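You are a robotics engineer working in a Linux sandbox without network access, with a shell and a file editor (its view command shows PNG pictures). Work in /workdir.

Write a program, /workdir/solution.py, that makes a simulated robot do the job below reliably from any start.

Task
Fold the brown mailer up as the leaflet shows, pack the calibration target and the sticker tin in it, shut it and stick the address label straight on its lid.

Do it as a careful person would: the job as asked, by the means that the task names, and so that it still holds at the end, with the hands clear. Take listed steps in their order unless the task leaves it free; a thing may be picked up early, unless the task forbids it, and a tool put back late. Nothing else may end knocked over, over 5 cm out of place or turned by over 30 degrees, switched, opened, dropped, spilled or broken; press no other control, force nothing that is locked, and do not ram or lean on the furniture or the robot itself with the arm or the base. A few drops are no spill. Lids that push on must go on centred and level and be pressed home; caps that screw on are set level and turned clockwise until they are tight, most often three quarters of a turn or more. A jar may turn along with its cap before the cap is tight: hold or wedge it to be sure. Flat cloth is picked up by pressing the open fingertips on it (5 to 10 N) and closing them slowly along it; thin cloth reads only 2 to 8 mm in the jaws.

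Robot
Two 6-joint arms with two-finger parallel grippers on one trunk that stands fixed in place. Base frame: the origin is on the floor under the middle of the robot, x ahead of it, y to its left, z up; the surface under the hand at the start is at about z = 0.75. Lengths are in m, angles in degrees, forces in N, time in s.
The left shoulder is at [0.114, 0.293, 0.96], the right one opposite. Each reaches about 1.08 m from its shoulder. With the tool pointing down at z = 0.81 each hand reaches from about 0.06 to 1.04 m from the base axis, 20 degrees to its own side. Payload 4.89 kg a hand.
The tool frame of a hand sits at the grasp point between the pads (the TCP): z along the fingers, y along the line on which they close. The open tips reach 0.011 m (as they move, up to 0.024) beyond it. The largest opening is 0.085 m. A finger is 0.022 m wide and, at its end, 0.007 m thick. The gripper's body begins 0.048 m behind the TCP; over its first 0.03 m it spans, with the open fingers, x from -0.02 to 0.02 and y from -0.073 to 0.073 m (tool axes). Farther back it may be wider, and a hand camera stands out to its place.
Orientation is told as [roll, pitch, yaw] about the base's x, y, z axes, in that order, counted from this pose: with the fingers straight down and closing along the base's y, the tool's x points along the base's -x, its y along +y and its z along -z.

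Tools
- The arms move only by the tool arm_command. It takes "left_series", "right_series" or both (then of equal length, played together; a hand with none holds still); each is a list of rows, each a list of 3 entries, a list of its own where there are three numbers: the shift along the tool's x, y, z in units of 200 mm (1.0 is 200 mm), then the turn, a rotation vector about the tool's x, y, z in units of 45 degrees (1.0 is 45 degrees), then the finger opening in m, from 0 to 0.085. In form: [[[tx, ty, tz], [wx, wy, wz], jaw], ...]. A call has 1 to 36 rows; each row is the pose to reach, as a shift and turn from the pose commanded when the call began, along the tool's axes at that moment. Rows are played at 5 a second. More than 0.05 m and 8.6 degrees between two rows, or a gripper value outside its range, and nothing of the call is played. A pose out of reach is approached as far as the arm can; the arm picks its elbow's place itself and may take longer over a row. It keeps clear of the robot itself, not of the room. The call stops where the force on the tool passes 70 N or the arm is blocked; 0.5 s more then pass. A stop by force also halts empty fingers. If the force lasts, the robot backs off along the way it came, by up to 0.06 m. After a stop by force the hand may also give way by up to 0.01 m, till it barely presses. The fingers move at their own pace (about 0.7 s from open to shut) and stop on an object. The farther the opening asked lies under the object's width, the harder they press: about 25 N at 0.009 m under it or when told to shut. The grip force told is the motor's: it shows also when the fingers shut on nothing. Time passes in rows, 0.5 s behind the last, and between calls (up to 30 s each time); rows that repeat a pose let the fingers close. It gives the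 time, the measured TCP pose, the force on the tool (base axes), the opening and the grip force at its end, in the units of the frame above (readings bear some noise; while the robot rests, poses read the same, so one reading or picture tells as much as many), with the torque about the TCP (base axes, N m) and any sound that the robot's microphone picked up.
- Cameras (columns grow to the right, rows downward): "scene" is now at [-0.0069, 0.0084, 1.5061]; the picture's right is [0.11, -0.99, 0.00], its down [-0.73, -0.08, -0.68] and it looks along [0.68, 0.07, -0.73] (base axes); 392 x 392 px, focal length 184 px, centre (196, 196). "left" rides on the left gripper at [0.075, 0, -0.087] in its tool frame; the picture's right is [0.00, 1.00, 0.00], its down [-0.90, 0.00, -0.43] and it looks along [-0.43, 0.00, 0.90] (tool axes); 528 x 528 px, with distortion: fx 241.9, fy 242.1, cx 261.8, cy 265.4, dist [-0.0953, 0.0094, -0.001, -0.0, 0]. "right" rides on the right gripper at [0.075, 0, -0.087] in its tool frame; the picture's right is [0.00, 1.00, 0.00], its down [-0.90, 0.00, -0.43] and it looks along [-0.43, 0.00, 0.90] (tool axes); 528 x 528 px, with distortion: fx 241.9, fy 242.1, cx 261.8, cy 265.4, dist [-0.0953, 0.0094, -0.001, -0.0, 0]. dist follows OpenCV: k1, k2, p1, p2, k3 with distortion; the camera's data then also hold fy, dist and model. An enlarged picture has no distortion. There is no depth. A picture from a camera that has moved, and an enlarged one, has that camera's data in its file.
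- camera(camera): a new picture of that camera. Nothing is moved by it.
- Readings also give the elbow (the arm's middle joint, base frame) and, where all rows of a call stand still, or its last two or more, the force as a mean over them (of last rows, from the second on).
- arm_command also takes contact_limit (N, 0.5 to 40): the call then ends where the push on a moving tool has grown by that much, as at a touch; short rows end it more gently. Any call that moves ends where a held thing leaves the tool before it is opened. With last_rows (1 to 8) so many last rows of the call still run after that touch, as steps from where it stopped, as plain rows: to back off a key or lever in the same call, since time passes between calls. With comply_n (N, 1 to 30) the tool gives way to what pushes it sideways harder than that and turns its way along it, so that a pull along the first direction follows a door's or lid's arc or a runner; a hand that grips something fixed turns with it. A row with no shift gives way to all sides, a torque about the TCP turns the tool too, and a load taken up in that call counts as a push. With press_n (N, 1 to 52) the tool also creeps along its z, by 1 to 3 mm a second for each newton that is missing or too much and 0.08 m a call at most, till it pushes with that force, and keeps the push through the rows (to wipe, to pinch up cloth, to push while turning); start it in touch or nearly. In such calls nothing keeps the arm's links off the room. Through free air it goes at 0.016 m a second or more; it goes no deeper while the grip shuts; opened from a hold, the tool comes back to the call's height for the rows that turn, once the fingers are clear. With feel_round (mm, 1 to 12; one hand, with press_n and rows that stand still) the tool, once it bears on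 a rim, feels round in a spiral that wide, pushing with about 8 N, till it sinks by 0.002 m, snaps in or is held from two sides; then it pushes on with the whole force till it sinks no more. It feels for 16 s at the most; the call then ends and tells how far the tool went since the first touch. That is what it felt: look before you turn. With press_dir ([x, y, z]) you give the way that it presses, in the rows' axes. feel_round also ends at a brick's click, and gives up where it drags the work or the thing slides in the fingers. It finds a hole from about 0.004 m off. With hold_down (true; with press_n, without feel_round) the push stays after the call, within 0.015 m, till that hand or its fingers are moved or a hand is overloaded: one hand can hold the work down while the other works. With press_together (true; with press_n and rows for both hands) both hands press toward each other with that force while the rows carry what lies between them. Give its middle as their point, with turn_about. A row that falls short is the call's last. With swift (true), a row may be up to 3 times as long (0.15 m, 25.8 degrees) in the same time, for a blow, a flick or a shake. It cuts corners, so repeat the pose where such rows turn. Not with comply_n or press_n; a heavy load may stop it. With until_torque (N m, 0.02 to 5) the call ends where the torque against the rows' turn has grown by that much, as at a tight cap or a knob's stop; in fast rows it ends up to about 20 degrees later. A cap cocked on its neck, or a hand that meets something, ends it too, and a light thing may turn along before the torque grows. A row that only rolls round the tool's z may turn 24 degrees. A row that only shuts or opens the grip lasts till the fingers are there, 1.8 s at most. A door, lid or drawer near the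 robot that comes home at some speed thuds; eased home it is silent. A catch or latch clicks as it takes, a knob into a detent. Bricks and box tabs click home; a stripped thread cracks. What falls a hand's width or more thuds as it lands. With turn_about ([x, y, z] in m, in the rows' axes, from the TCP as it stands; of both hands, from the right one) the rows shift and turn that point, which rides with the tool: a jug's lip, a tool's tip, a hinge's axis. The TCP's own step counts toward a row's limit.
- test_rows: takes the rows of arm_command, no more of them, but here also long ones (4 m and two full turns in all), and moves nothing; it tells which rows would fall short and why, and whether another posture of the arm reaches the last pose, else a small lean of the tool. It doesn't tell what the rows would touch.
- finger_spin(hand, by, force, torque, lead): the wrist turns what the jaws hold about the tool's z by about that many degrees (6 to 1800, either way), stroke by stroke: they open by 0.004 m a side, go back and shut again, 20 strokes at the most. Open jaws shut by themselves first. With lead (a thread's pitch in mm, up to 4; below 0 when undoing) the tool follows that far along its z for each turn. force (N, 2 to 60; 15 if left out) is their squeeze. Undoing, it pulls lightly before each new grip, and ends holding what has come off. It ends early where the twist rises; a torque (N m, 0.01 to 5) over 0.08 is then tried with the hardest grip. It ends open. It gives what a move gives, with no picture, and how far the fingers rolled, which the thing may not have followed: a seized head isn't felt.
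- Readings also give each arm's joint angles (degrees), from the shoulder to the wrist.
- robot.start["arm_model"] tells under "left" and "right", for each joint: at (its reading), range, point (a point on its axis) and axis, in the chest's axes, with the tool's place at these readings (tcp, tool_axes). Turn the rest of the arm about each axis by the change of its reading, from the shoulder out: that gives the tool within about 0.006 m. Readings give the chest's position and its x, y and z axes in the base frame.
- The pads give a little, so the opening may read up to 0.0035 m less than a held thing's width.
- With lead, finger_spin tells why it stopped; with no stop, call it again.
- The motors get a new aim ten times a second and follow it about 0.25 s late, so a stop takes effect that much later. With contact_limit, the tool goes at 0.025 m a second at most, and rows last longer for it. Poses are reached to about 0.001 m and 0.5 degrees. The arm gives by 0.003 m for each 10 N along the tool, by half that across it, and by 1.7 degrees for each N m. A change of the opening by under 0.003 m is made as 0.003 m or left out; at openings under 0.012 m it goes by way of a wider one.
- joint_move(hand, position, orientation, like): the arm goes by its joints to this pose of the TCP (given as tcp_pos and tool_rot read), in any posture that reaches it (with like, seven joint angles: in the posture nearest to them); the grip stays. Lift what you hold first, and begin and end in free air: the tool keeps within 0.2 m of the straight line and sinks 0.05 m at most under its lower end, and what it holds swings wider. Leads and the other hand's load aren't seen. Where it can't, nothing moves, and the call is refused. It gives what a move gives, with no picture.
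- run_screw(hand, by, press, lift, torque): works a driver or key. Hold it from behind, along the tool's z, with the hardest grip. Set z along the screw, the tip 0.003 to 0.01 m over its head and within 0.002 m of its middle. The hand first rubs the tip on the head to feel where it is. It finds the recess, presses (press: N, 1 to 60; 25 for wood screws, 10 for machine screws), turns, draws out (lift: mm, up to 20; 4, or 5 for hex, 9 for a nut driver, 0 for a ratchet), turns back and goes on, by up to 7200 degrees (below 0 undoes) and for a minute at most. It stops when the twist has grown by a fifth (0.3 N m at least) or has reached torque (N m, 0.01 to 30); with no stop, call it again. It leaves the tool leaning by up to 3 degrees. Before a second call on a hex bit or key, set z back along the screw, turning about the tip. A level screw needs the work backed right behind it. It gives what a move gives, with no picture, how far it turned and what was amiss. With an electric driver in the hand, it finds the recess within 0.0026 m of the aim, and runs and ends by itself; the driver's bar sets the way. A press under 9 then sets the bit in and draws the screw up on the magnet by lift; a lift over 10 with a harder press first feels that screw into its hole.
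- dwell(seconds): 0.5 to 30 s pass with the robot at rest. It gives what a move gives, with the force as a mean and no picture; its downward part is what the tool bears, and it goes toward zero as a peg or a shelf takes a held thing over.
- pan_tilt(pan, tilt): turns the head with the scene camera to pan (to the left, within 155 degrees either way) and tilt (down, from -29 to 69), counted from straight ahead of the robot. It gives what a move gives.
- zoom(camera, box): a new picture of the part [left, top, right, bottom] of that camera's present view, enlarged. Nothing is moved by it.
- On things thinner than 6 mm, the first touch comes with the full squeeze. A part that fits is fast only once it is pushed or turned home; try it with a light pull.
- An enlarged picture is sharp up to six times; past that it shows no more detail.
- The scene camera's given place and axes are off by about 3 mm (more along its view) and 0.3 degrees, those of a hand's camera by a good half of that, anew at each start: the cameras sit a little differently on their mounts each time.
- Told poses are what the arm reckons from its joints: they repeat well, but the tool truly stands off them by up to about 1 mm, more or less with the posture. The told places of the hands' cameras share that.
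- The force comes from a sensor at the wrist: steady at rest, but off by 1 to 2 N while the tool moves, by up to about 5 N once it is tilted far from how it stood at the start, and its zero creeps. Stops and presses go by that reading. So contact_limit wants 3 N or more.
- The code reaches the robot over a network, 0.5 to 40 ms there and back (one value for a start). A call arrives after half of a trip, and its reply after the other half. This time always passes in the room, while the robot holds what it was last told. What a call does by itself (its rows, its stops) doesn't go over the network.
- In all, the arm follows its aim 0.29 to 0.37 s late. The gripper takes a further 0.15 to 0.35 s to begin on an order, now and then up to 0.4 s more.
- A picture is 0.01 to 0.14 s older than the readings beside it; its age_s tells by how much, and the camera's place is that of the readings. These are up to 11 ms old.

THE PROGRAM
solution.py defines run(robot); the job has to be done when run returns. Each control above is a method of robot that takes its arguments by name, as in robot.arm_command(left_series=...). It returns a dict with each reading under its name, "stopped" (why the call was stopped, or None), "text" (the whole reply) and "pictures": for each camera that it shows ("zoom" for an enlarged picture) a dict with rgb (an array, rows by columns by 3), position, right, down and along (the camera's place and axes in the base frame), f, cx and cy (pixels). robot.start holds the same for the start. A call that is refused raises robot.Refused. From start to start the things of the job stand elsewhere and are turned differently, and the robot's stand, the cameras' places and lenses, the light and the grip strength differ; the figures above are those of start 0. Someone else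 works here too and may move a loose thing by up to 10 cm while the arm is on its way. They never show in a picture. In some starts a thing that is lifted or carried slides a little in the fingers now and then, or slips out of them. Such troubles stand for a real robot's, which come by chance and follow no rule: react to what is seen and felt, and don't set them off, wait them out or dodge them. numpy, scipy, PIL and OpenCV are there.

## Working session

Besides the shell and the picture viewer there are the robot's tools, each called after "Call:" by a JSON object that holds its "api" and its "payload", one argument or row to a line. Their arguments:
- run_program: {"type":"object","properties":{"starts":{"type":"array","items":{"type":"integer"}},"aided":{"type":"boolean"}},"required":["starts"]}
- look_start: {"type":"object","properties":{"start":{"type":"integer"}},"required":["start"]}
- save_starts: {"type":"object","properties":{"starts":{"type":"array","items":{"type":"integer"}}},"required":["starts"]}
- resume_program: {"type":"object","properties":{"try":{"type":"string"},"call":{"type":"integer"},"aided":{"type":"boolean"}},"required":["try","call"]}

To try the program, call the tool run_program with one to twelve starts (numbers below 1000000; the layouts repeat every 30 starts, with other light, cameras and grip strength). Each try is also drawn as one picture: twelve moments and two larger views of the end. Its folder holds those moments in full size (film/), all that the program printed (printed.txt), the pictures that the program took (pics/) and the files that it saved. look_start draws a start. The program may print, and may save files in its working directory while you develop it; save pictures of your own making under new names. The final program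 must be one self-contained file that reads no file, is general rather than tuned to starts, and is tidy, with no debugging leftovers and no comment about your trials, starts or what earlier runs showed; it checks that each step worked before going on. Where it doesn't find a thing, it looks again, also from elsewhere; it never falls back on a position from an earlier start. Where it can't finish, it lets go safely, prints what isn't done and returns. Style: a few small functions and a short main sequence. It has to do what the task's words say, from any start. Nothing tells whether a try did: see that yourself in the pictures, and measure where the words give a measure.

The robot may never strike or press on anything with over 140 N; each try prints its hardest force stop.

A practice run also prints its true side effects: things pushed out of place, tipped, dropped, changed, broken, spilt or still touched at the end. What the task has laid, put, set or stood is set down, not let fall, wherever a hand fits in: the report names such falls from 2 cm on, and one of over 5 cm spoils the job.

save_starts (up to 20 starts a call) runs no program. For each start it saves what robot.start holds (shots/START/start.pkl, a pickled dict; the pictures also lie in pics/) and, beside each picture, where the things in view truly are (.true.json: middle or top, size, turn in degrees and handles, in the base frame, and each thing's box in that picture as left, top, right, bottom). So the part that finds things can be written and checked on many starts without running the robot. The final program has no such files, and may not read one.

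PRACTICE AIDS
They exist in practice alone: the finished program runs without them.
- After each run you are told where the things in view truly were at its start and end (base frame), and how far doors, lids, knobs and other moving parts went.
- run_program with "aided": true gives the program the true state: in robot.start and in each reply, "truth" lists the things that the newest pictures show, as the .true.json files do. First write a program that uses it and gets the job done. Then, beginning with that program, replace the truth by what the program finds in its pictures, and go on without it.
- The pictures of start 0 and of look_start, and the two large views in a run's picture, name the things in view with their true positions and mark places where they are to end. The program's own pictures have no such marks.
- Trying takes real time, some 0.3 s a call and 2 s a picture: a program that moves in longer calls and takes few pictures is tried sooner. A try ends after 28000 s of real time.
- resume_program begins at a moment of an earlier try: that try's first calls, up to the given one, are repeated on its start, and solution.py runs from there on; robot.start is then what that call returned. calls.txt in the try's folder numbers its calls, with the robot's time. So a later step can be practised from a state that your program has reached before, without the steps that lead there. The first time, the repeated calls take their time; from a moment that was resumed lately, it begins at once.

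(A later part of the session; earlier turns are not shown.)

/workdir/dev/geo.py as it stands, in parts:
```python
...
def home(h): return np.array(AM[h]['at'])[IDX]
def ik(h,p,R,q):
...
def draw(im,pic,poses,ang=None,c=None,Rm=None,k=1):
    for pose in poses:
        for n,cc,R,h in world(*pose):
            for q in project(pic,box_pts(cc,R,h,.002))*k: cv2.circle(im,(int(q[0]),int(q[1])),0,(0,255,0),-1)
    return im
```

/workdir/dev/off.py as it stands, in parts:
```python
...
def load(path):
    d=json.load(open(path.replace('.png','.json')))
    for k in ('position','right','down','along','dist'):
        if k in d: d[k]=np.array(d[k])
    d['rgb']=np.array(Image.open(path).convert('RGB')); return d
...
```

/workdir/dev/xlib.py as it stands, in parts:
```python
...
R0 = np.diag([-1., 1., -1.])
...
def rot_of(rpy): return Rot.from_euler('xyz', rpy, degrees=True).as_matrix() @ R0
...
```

View /tmp/a.png

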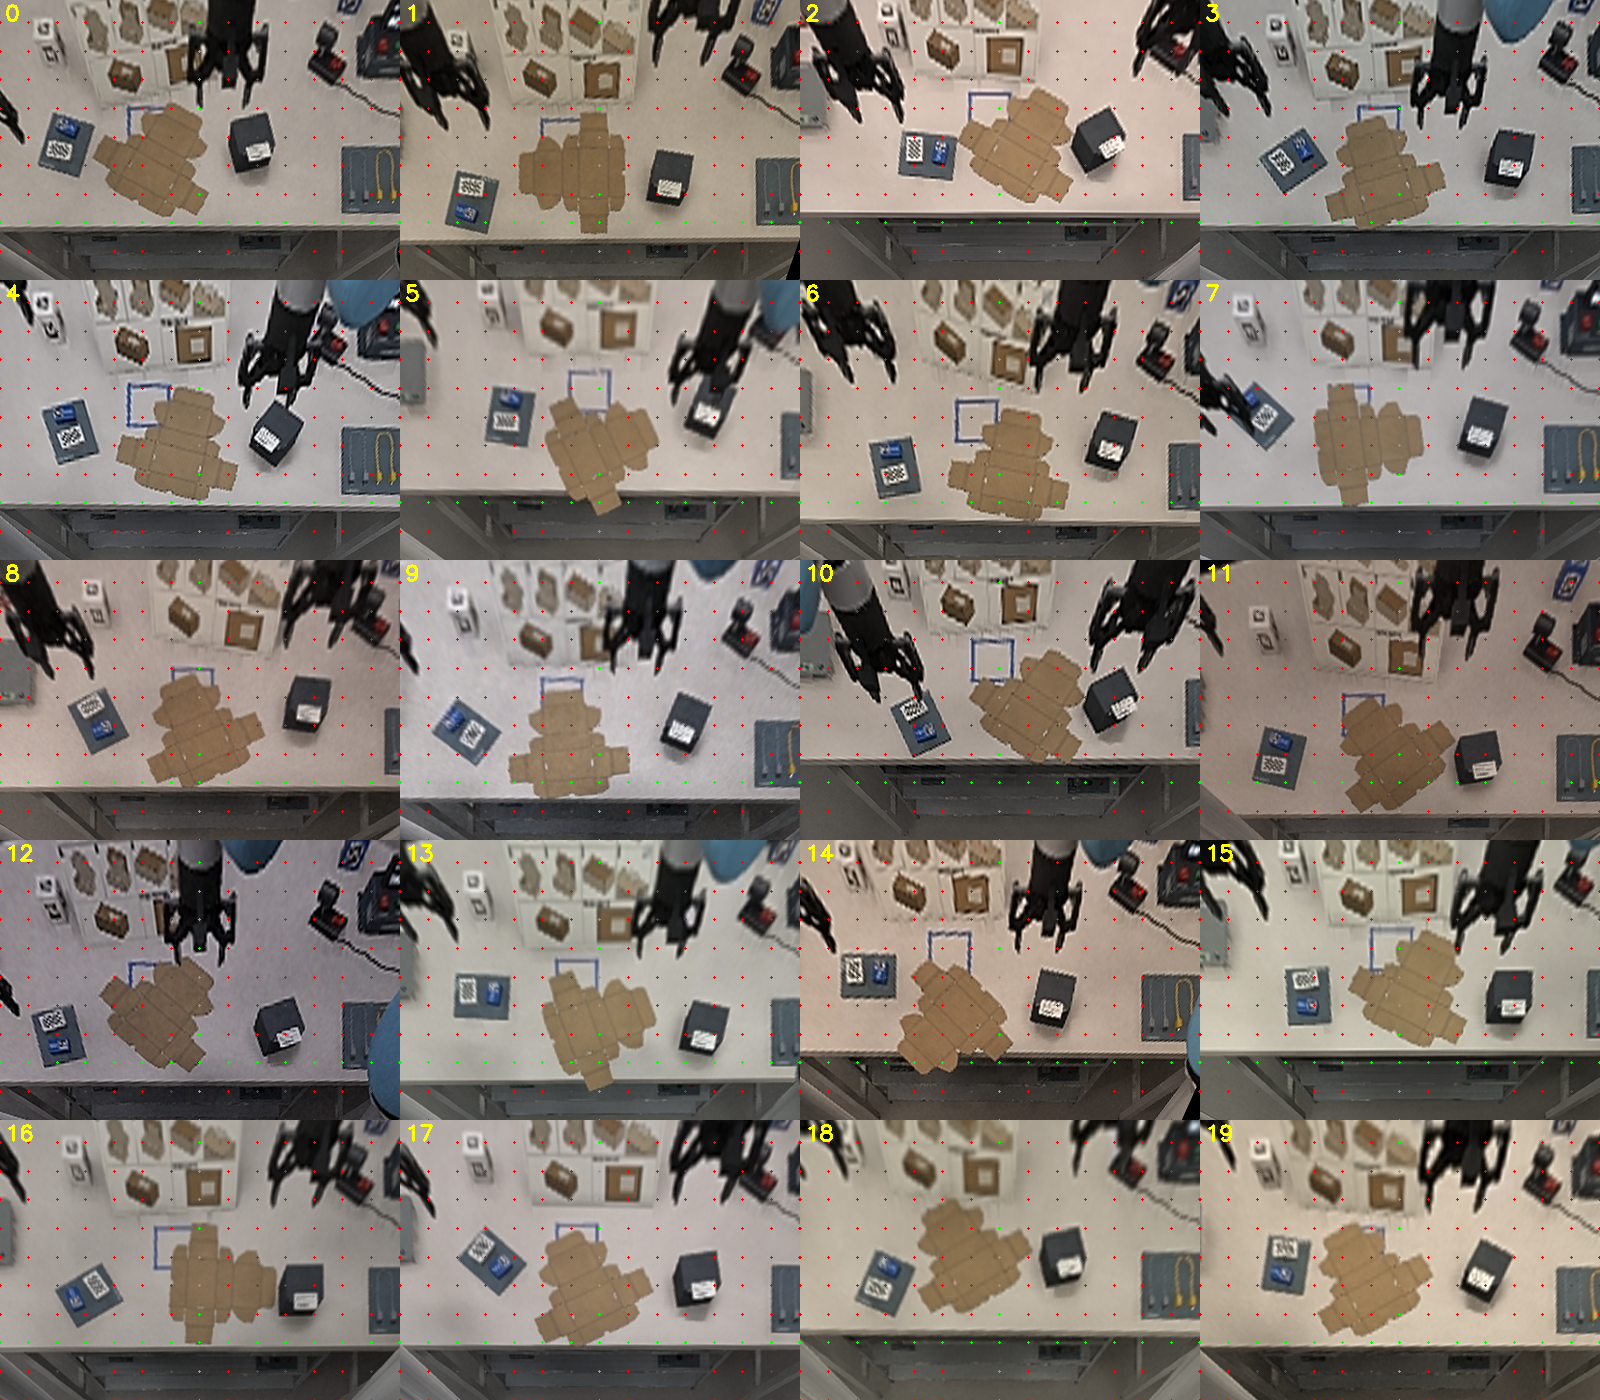

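```bash
cd /workdir; ls; ls dev runs; cat dev/xlib.py; cat dev/common.py
```

```text
dev
pics
runs
shots
solution.py
start0
dev:
common.py
e1.py
e2.py
e3.py
e4.py
e5.py
e6.py
e7.py
e8.py
geo.py
last.sh
mk.sh
mont.py
off.py
xlib.py

runs:
002_start1
003_start0
005_start0
006_start6
007_start6
008_start6
009_start6
010_start6
011_start6
012_start6
013_start4
import numpy as np, cv2, time, pickle
from scipy.spatial.transform import Rotation as Rot
from PIL import Image
np.set_printoptions(precision=4, suppress=True, linewidth=200)
R0 = np.diag([-1., 1., -1.])
def rv(v): return Rot.from_rotvec(np.radians(np.array(v, float))).as_matrix()
def unit(v):
    v = np.array(v, float); return v/np.linalg.norm(v)
def rot_of(rpy): return Rot.from_euler('xyz', rpy, degrees=True).as_matrix() @ R0
def rpy_of(R): return Rot.from_matrix(R @ R0).as_euler('xyz', degrees=True)
def axes(z, x):
    z = unit(z); x = unit(np.array(x, float) - z*np.dot(x, z)); return np.column_stack([x, np.cross(z, x), z])
def log(*a):
    with open('log.txt','a') as f: print(*a, file=f)
class Bot:
    def __init__(s, robot):
        s.r = robot; s.last = robot.start; s.cmd = {}; s.jaw = {}; s.n = 0; s.truth = {}
        s.note(robot.start)
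        for h in ('left', 'right'):
            s.sync(h); s.jaw[h] = float(np.clip(s.last[h+'_width'], 0, 0.085))
    def note(s, r):
        s.calls = getattr(s,'calls',-1)+1
        s.last = {**s.last, **r}
        for t in (r.get('truth') or {}) if isinstance(r.get('truth'), list) else (r.get('truth') or {}).get('things', []):
            s.truth[t['name']] = t
        return r
    def pose(s, h): return np.array(s.last[h+'_tcp_pos']), rot_of(s.last[h+'_tool_rot'])
    def force(s, h): return np.array(s.last[h+'_wrist_force'])
    def sync(s, h): s.cmd[h] = s.pose(h)
    def call(s, paths, **kw):
        args = {}
        for h, path in paths.items():
            p0, Rc = s.cmd[h]
            args[h+'_series'] = [[(Rc.T@(p-p0)/.2).tolist(), (Rot.from_matrix(Rc.T@R).as_rotvec()/(np.pi/4)).tolist(), float(j)] for p, R, j in path]
        if 'press_dir' in kw: kw = dict(kw, press_dir=(Rc.T@kw['press_dir']).tolist())
        r = s.note(s.r.arm_command(**args, **kw)); s.n += 1
        extra = [l for l in r['text'].split('\n') if not l.startswith(('stops so far','time_s','left_','right_','chest','head pan','left joints allow','right joints allow'))]
        for h, path in paths.items():
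            s.cmd[h] = path[-1][:2]; s.jaw[h] = path[-1][2]
            p, R = s.pose(h); F = s.force(h)
            if r['stopped'] or 'out of reach' in r['text']: s.sync(h)
            elif 'press_n' in kw: s.cmd[h] = (p-R@(np.array([.15,.15,.3])*(R.T@F))/1000, s.cmd[h][1])
            elif np.linalg.norm(p-s.cmd[h][0]) > .0015+.0004*np.linalg.norm(F) or Rot.from_matrix(R.T@s.cmd[h][1]).magnitude() > .03:
                log('  OFF', h, p-s.cmd[h][0], np.degrees(Rot.from_matrix(R.T@s.cmd[h][1]).magnitude())); s.sync(h)
        extra = [e for e in extra if 'changed by as much as was asked' not in e]
        if extra: log('  [%d]'%s.n, ' | '.join(extra)[:400])
        return r
    def dense(s, h, way, step, turn):
        p0, Ra = s.cmd[h]; j0 = s.jaw[h]; out = []
        for w in way:
            p, R, j = (list(w)+[None])[:3]
            p = p0 if p is None else np.array(p, float); R = Ra if R is None else R; j = j0 if j is None else j
            d = Rot.from_matrix(Ra.T@R).as_rotvec()
            n = max(1, int(np.ceil(max(np.linalg.norm(p-p0)/step, np.degrees(np.linalg.norm(d))/turn)-1e-6)))
            out += [(p0+(p-p0)*k/n, Ra@Rot.from_rotvec(d*k/n).as_matrix(), j) for k in range(1, n+1)]
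            p0, Ra, j0 = p, R, j
        return out
    def go(s, step=.04, turn=8., left=None, right=None, **kw):
        paths = {h: s.dense(h, w, step, turn) for h, w in (('left', left), ('right', right)) if w}
        n = max(map(len, paths.values()))
        paths = {h: p+[p[-1]]*(n-len(p)) for h, p in paths.items()}
        for i in range(0, n, 36):
            r = s.call({h: p[i:i+36] for h, p in paths.items()}, **kw)
            if r['stopped'] and 'held thing' in r['stopped']:
                k = i+int(r['text'].split('stopped in row ')[1].split()[0])-1
                return s.go(step=step, turn=turn, **{h: p[k:] for h, p in paths.items()}, **kw)
            if r['stopped'] or 'out of reach' in r['text']: break
        return r
    def mv(s, h, way, **kw): return s.go(**{h: way}, **kw)
    def pic(s, cam, name=None, box=None):
        r = s.note(s.r.zoom(camera=cam, box=box) if box else s.r.camera(camera=cam))
        p = r['pictures']['zoom' if box else cam]
        if name: Image.fromarray(p['rgb']).save(name+'.png')
        return p
    def show(s, h, tag=''):
        p, R = s.pose(h)
        log(tag, h, 'p', p, 'rpy', np.round(rpy_of(R), 1), 'F', s.force(h), 'w', s.last[h+'_width'], 'g', s.last[h+'_grip_force'], 't', s.last['time_s'])
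    def angles(s, tag='', cam=None):
        if cam: s.pic(cam)
        T = s.last.get('truth'); T = T if isinstance(T, list) else T['things']
        o = {t['name'].replace('brown mailer ',''): t['now'] for t in T if 'now' in t and abs(t['now']) > .5}
        m = [(t['centre'], t['yaw'], t['tilt']) for t in T if t['name'] == 'brown mailer']
        log(tag, o, m)
def project(pic, P):
    d = np.asarray(P, float)-pic['position']; z = d@pic['along']; x = d@pic['right']/z; y = d@pic['down']/z
    if 'dist' in pic:
        k1, k2, p1, p2, k3 = pic['dist']; r2 = x*x+y*y; k = 1+r2*(k1+r2*(k2+r2*k3))
        x, y = x*k+2*p1*x*y+p2*(r2+2*x*x), y*k+p1*(r2+2*y*y)+2*p2*x*y
    return np.stack([pic['cx']+pic['f']*x, pic['cy']+pic.get('fy', pic['f'])*y], -1)
class Ctx:
    def __init__(s, robot, c=None, yaw=None):
        s.b = b = Bot(robot)
        if c is None: m = b.truth['brown mailer']; c = m['centre']; yaw = m['yaw']
        s.set(c, yaw)
    def set(s, c, yaw):
        s.c = np.array([c[0], c[1], .75]); s.Rm = rv([0,0,yaw]); s.U, s.V, s.W = s.Rm.T
    def P(s,u,v,w): return s.c+s.Rm@np.array([u,v,w])/1000
    def loc(s,h):
        p,R = s.b.pose(h); return s.Rm.T@(p+R[:,2]*reach(s.b.last[h+'_width'])-s.c)*1000
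    def st(s, tag, hs=('left','right')):
        b = s.b
        T = b.last.get('truth'); T = T if isinstance(T, list) else T['things']
        o = {''.join(w[0] for w in t['name'].split()[2:])+t['name'][-1]: t['now'] for t in T if 'now' in t and abs(t['now']) > .9}
        m = [(np.round(s.Rm.T@(t['centre']-s.c)*1000).tolist(), t['yaw'], t['tilt']) for t in T if t['name'] == 'brown mailer']
        log(f"#{b.calls} {b.last['time_s']:.0f}s", tag, *[f"{h[0]} {np.round(s.loc(h),1)} F{np.round(s.Rm.T@b.force(h),1)}" for h in hs], o, m)
def reach(j): return .024-.0575+np.sqrt(.0575**2-(j/2-.0055)**2)
def tip(p,R,j=0.): return (p-R[:,2]*reach(j), R, j)
```

```bash
cd /workdir; cat dev/geo.py; cat dev/off.py dev/mont.py dev/mk.sh dev/last.sh
```

```text
"""offline collision model, metres, base frame"""
from off import *
from common import reach, tip
def seg_box(a,b,r,hx):
    a=np.array([0,*a],float);b=np.array([0,*b],float);d=b-a;L=np.linalg.norm(d);z=d/L
    return ((a+b)/2, np.column_stack([[1,0,0],np.cross(z,[1,0,0]),z]), np.array([hx,r,L/2+r*.7]))
def hand_boxes(j):
    t=reach(j)*1000; j=j*1000; I=np.eye(3); B=[]
    def bx(x0,x1,y0,y1,z0,z1): return (np.array([x0+x1,y0+y1,z0+z1])/2,I,np.abs([x1-x0,y1-y0,z1-z0])/2)
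    for s,n in ((1,'+'),(-1,'-')):
        y=j/2; f=j/85; dy,dz=62+4*f,-66-15*f
        B+=[('pad'+n,bx(-11,11,s*y,s*(y+7),t-37.5,t)),('tongue'+n,bx(-7,7,s*(y+7),s*(y+12.5),t-40,t-6)),('knuckle'+n,bx(-13.5,13.5,s*(y+1.5),s*(y+17),t-51,t-38)),
            ('heel'+n,seg_box((s*(y+14),t-43),(s*(y+26),t-51),5,11)),('link'+n,seg_box((s*(y+7.7),t-44.5),(s*13.2,-77.5),6,19.5)),
            ('coupler'+n,seg_box((s*(y+26),t-51),(s*dy,dz),6,11)),('driver'+n,seg_box((s*dy,dz),(s*30.6,-83.5),6,6))]
    B+=[('palm',bx(-17,17,-24,24,-48,-65)),('palm2',bx(-20,20,-42,42,-65,-95)),('box',bx(-57,-33,-15,15,-128,-88))]
    B+=[('cam',(np.array([80,0,-98.]),rv([0,-25.5,0]),np.array([12,13,12.]))),('stalk',(np.array([53,0,-112.]),rv([0,-25.5,0]),np.array([20,5,4.])))]
    for k in range(3): B.append(('body',(np.array([0,0,-145.]),rv([0,0,30*k]),np.array([28,28,50.]))))
    return [(n,c/1000,R,h/1000) for n,(c,R,h) in B]
def world(p,R,j): return [(n,p+R@c,R@Q,h) for n,c,Q,h in hand_boxes(j)]
def sdf(P,c,R,h):
    q=np.abs((P-c)@R)-h; return np.linalg.norm(np.maximum(q,0),axis=1)+np.minimum(q.max(1),0)
def box_pts(c,R,h,d=.004):
    g=[np.linspace(-a,a,max(2,int(2*a/d)+1)) for a in h]; P=np.stack(np.meshgrid(*g),-1).reshape(-1,3)
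    P=P[(np.abs(np.abs(P)-h)<1e-9).sum(1)>=2]; return P@R.T+c
def mir(p): return [(-u,v) for u,v in p][::-1]
def mirv(p): return [(u,-v) for u,v in p][::-1]
EAR=[(85,54),(128.5,54),(131.5,57),(131.5,91),(107,105),(85,106.5)]
WING=[(76.8,112),(92,115.5),(103,123),(115,137),(125,155),(125.3,183.5),(76.8,201)]
PAN={'base':(None,None,None,[(-88.3,-51.5),(88.3,-51.5),(88.3,51.5),(-88.3,51.5)]),
 'front':('base',(0,-51.5),(-1,0),[(-85,-108.8),(85,-108.8),(85,-51.5),(-85,-51.5)]),
 'back':('base',(0,51.5),(1,0),[(-85,51.5),(85,51.5),(85,109.5),(-85,109.5)]),
 'lid':('back',(0,109.5),(1,0),[(-76.8,109.5),(76.8,109.5),(76.8,209.3),(-76.8,209.3)]),
 'tuck':('lid',(0,209.3),(1,0),[(-72.5,209.3),(72.5,209.3),(72.5,240),(66,254),(53,259.5),(-53,259.5),(-66,254),(-72.5,240)])}
for s,n in ((1,'R'),(-1,'L')):
    f=(lambda p:p) if s>0 else mir
    PAN['earF'+n]=('front',(85*s,0),(0,-s),f(mirv(EAR))); PAN['earB'+n]=('back',(85*s,0),(0,-s),f(EAR)); PAN['wing'+n]=('lid',(76.8*s,0),(0,-s),f(WING))
    PAN['out'+n]=('base',(88.3*s,0),(0,-s),f([(88.3,-52.7),(146.3,-52.7),(146.3,52.7),(88.3,52.7)]))
    PAN['top'+n]=('out'+n,(146.3*s,0),(0,-s),f([(146.3,-49),(153.1,-49),(153.1,49),(146.3,49)]))
    PAN['in'+n]=('top'+n,(153.1*s,0),(0,-s),f([(153.1,-49),(207.8,-45.8),(207.8,45.8),(153.1,49)]))
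def xf(name,ang):
    par,pv,ax,_=PAN[name]
    if par is None: return np.eye(3),np.zeros(3)
    R,t=xf(par,ang); Q=rv(np.array([*ax,0])*ang.get(name,0)); pv=np.array([*pv,1.5])
    return R@Q, t+R@(pv-Q@pv)
_pp={}
def panel_pts(name):
    if name not in _pp:
        poly=np.array(PAN[name][3],np.float32); P=[]
        for a,b in zip(poly,np.roll(poly,-1,0)): P+=list(np.linspace(a,b,int(np.linalg.norm(b-a)/2)+2))
        lo,hi=poly.min(0),poly.max(0)
        P+=[(u,v) for u in np.arange(lo[0],hi[0],3) for v in np.arange(lo[1],hi[1],3) if cv2.pointPolygonTest(poly,(float(u),float(v)),False)>0]
        P=np.array(P); _pp[name]=np.c_[P,np.full(len(P),1.5)]
    return _pp[name]
def mailer(ang,c,Rm):
    out={}
    for n in PAN:
        R,t=xf(n,ang); out[n]=(panel_pts(n)@R.T+t)/1000@Rm.T+c
    return out
def clear(pose,M,thr=.008):
    res={}
    for n,c,R,h in world(*pose):
        for k,P in M.items():
            if np.linalg.norm(P.mean(0)-c)>.11+np.linalg.norm(h): continue
            d=sdf(P,c,R,h).min()-.0015
            if d<thr: res[n,k]=min(res.get((n,k),9),d)
    return res
def hand_pts(pose,d=.005): return np.vstack([box_pts(c,R,h,d) for n,c,R,h in world(*pose)])
def table_gap(pose,edge):
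    P=hand_pts(pose,.004); q=np.c_[edge-P[:,0],P[:,2]-.75]
    return (np.linalg.norm(np.maximum(q,0),axis=1)+np.minimum(q.max(1),0)).min()
def hand_gap(a,b):
    P=hand_pts(a); return min(sdf(P,c,R,h).min() for n,c,R,h in world(*b))
AM=pickle.load(open('/workdir/shots/0/start.pkl','rb'))['arm_model']; IDX=[0,1,3,4,5,6]
def fk(h,q):
    m=AM[h]; R=np.eye(3); t=np.array([0,0,.96]); pts=[];ax=[]
    for k,i in enumerate(IDX):
        a=np.array(m['axis'][i]);p=np.array(m['point'][i]); pts.append(R@p+t); ax.append(R@a)
        Q=rv(unit(a)*(q[k]-m['at'][i])); t=t+R@(p-Q@p); R=R@Q
    return R@np.array(m['tcp'])+t, R@np.array(m['tool_axes']).T, np.array(pts), np.array(ax)
def home(h): return np.array(AM[h]['at'])[IDX]
def ik(h,p,R,q):
    q=np.array(q,float)
    for it in range(80):
        p1,R1,pts,ax=fk(h,q); e=np.r_[p-p1,.3*Rot.from_matrix(R@R1.T).as_rotvec()]
        if np.linalg.norm(e)<2e-4: break
        J=np.vstack([np.cross(ax,p1-pts).T,.3*ax.T]); d=np.degrees(J.T@np.linalg.solve(J@J.T+1e-5*np.eye(6),e))
        q+=d*min(1,12/np.abs(d).max())
    rg=np.array(AM[h]['range'])[IDX]
    return q,np.linalg.norm(e),np.minimum(q-rg[:,0],rg[:,1]-q)
def capsules(h,q):
    p,R,P,A=fk(h,q); z=R[:,2]; w3=p-z*.242; lat=A[1]
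    sh=P[1]; up=sh+lat*((P[0]-sh)@lat)*0; side=np.sign((P[0]-sh)@lat)*lat
    e_up=P[2]-side*((P[2]-sh)@side); e_fo=P[2]; w1=P[3]; w2=P[4]
    return [('upper',sh,e_up,.06),('elbow',e_up-side*.04,e_fo+side*.03,.06),('fore',e_fo,w1,.045),('w1',w1+side*.02,w2,.043),('w2',w2-unit(w3-w2)*.02,w3,.043),('w3',w3-z*.015,p-z*.10,.042)]
def seg_d(a,b,c,d):
    s=np.linspace(0,1,25)[:,None]; P=a+(b-a)*s; t=np.clip((P-c)@(d-c)/((d-c)@(d-c)),0,1)[:,None]
    return np.linalg.norm(P-c-t*(d-c),axis=1).min()
def arm_gap(ql,qr):
    return min((seg_d(a,b,c,d)-r-s,n,m) for n,a,b,r in capsules('left',ql) for m,c,d,s in capsules('right',qr))
def draw(im,pic,poses,ang=None,c=None,Rm=None,k=1):
    for pose in poses:
        for n,cc,R,h in world(*pose):
            for q in project(pic,box_pts(cc,R,h,.002))*k: cv2.circle(im,(int(q[0]),int(q[1])),0,(0,255,0),-1)
    return im
from xlib import *
import json,glob
def load(path):
    d=json.load(open(path.replace('.png','.json')))
    for k in ('position','right','down','along','dist'):
        if k in d: d[k]=np.array(d[k])
    d['rgb']=np.array(Image.open(path).convert('RGB')); return d
def ortho(pic,c,yaw,z,u0,u1,v0,v1,res):
    U,V=np.meshgrid(np.arange(u0,u1,res),np.arange(v1,v0,-res))
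    R=rv([0,0,yaw]); P=np.stack([U,V,0*U],-1)@R.T+[c[0],c[1],z]
    px=project(pic,P).astype(np.float32)-.5
    return cv2.remap(pic['rgb'],px[...,0],px[...,1],cv2.INTER_CUBIC)
def truth(s):
    d={}
    for f in glob.glob(f'/workdir/shots/{s}/pics/*.true.json'):
        for t in json.load(open(f))['things']: d[t['name']]=t
    return d
import sys,glob
from PIL import Image, ImageDraw
def mont(files,size=500,cols=3,out='/tmp/a.png'):
    rows=(len(files)+cols-1)//cols
    W=Image.new('RGB',(size*cols,size*rows))
    for i,f in enumerate(files):
        im=Image.open(f).convert('RGB').resize((size,size),Image.LANCZOS); ImageDraw.Draw(im).text((3,3),f.split('/')[-1],fill=(255,255,0))
        W.paste(im,(size*(i%cols),size*(i//cols)))
    W.save(out)
if __name__=='__main__':
    d=sorted(glob.glob('/workdir/runs/*'))[-1]
    a=sys.argv[1:]
    if a[0].startswith('@'): d=glob.glob('/workdir/runs/'+a[0][1:]+'*')[0]; a=a[1:]
    size,cols=int(a[0]),int(a[1])
    fs=[f for n in a[2:] for f in sorted(glob.glob(d+'/'+n+'.png'))]
    mont(fs,size,cols)
#!/bin/bash
cd /workdir/dev; cat "$@" > ../solution.py
#!/bin/bash
cd /workdir; d=$(ls -d runs/* | tail -1); echo $d; cut -c1-${1:-260} $d/log.txt
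```

View /workdir/start0/pics/000_scene.png

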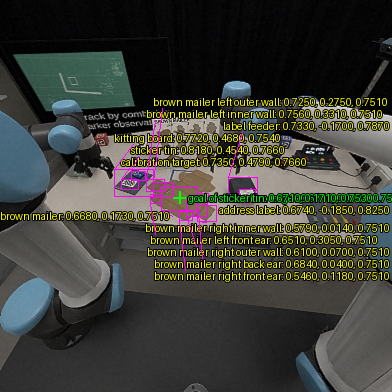

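```bash
cd /workdir; sed -i '1i import numpy as np' dev/common.py; ls runs/*/ | head -120; ls runs/006_start6/pics runs/005_start0/pics runs/003_start0/pics
```

```text
runs/002_start1/:
pics

runs/003_start0/:
blank.png
calls.txt
feeder.png
film
film.png
kit.png
leaf.png
pics
printed.txt
rblank.png
rfeeder.png
solution.py

runs/005_start0/:
calls.txt
film
film.png
leaf1.png
leaf2.png
leaf3.png
leaf4.png
leafh.png
pics
printed.txt
solution.py
top0.png
top1.png
top2.png

runs/006_start6/:
calls.txt
film
film.png
log.txt
pics
printed.txt
s0.png
s1.png
sil_x0.png
sil_x30.png
sil_x85.png
sil_y.png
solution.py

runs/007_start6/:
calls.txt
film
film.png
log.txt
pics
printed.txt
s1.png
solution.py

runs/008_start6/:
calls.txt
film
film.png
log.txt
pics
printed.txt
solution.py

runs/009_start6/:
calls.txt
film
film.png
log.txt
pics
printed.txt
solution.py

runs/010_start6/:
calls.txt
film
film.png
log.txt
pics
printed.txt
solution.py

runs/011_start6/:
calls.txt
film
film.png
log.txt
pics
printed.txt
s0.png
s1.png
solution.py

runs/012_start6/:
calls.txt
film
film.png
log.txt
pics
printed.txt
s1.png
solution.py

runs/013_start4/:
calls.txt
film
film.png
log.txt
pics
printed.txt
solution.py
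runs/003_start0/pics:
000_left.json
000_left.png
000_right.json
000_right.png
000_scene.json
000_scene.png
001_zoom.json
001_zoom.png
002_zoom.json
002_zoom.png
003_zoom.json
003_zoom.png
004_zoom.json
004_zoom.png
005_zoom.json
005_zoom.png
006_zoom.json
006_zoom.png

runs/005_start0/pics:
000_left.json
000_left.png
000_right.json
000_right.png
000_scene.json
000_scene.png
002_zoom.json
002_zoom.png
003_zoom.json
003_zoom.png
004_zoom.json
004_zoom.png
005_zoom.json
005_zoom.png
007_right.json
007_right.png
010_right.json
010_right.png
012_right.json
012_right.png
015_right.json
015_right.png

runs/006_start6/pics:
000_left.json
000_left.png
000_right.json
000_right.png
000_scene.json
000_scene.png
002_zoom.json
002_zoom.png
005_zoom.json
005_zoom.png
007_zoom.json
007_zoom.png
010_zoom.json
010_zoom.png
019_zoom.json
019_zoom.png
032_zoom.json
032_zoom.png
035_scene.json
035_scene.png
038_scene.json
038_scene.png
```

```bash
cd /workdir; python dev/mont.py @005 520 3 leaf1 leaf2 leaf3 leaf4 top0 top1; cp /tmp/a.png /tmp/b.png; cd dev; cat > /tmp/ov.py <<'E'
import sys; sys.path.insert(0,'/workdir/dev')
from geo import *
ims=[]
for f,j,rpy in (('005',0,[-11.2,46.4,-15.2]),('007',.03,[-11.2,46.4,-15.2]),('010',.085,[-11.2,46.4,-15.2]),('019',0,[-47.1,-7.6,-97])):
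    pic=load(f'/workdir/runs/006_start6/pics/{f}_zoom.png'); im=pic['rgb'].copy()
    draw(im,pic,[(np.array([.45,-.12,1.0005]),rot_of(rpy),j)])
    ims.append(cv2.resize(im,(500,500)))
Image.fromarray(np.hstack(ims)).save('/tmp/a.png')
print(ik('right',np.array([0.6683,0.1722,0.7761]),R0,home('right')))
E
python /tmp/ov.py; cat /workdir/runs/006_start6/calls.txt | head -30 | cut -c1-150
```

```text
(array([ 35.1504,  61.5497,  50.0437, 111.593 ,  90.0003,  35.1458]), np.float64(5.990448470292898e-05), array([134.8496,  50.4503,  48.0437, 161.407 ,  79.9997, 139.8542]))
1 2.9 s arm_command
2 2.9 s zoom
3 5.2 s arm_command
4 5.3 s zoom
5 7.6 s arm_command
6 7.6 s zoom
7 10.8 s arm_command
8 10.9 s zoom
9 17.0 s arm_command
10 18.8 s arm_command
11 19.6 s arm_command
12 21.9 s arm_command
13 22.8 s arm_command
14 26.4 s arm_command
15 26.4 s zoom
16 27.4 s arm_command
17 28.2 s arm_command
18 29.0 s arm_command
19 30.1 s arm_command
20 31.1 s arm_command
21 32.1 s arm_command
22 33.6 s arm_command
23 35.0 s arm_command
24 36.5 s arm_command
25 37.9 s arm_command
26 38.0 s zoom
27 39.5 s arm_command
28 39.5 s camera
29 45.1 s dwell
30 45.1 s camera
```

View /tmp/b.png

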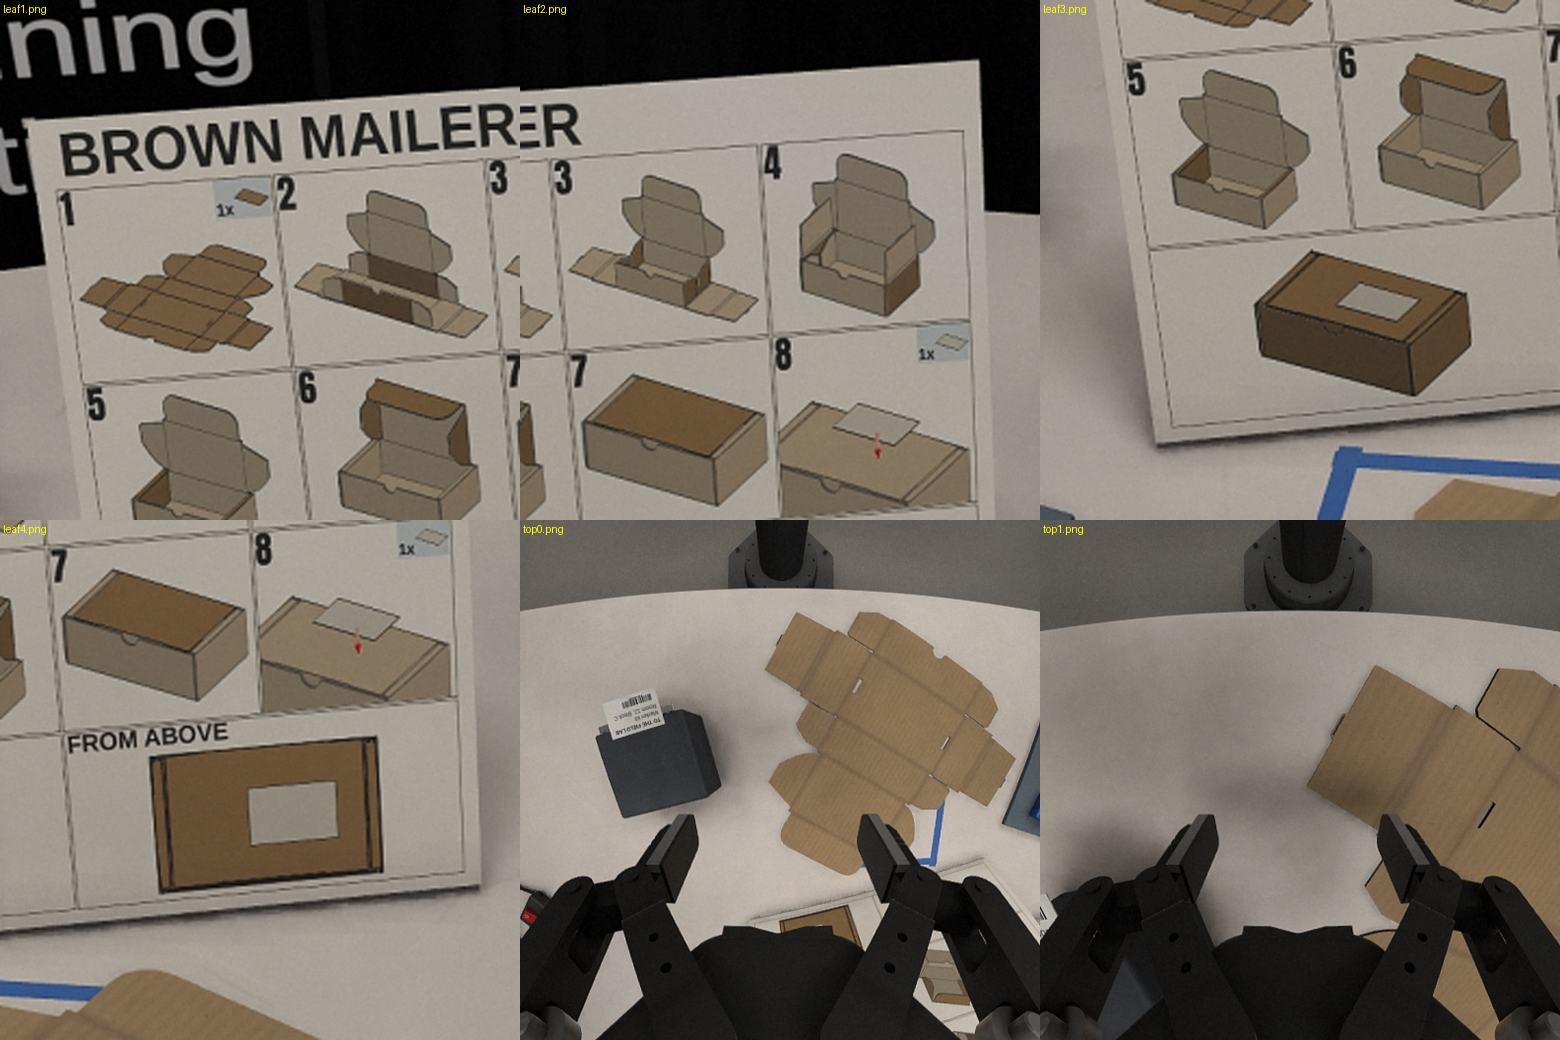

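View /tmp/a.png

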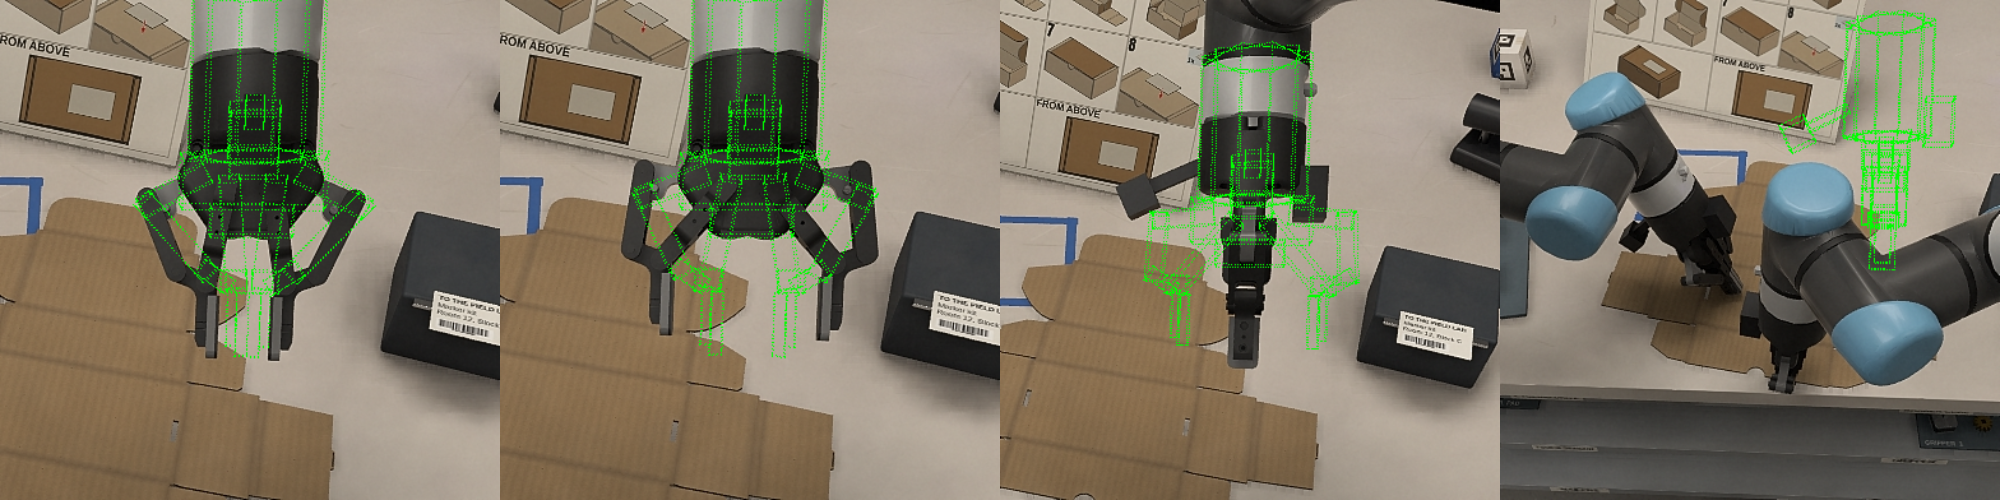

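```bash
cd /workdir; sed -i "s/'019',0/'XX',0/; s/'010',.085/'007',.085/; s/'007',.03/'005',.03/; s/'005',0,/'002',0,/; s/'XX'/'010'/" /tmp/ov.py; python /tmp/ov.py
```

```text
(array([ 35.1504,  61.5497,  50.0437, 111.593 ,  90.0003,  35.1458]), np.float64(5.990448470292898e-05), array([134.8496,  50.4503,  48.0437, 161.407 ,  79.9997, 139.8542]))
```

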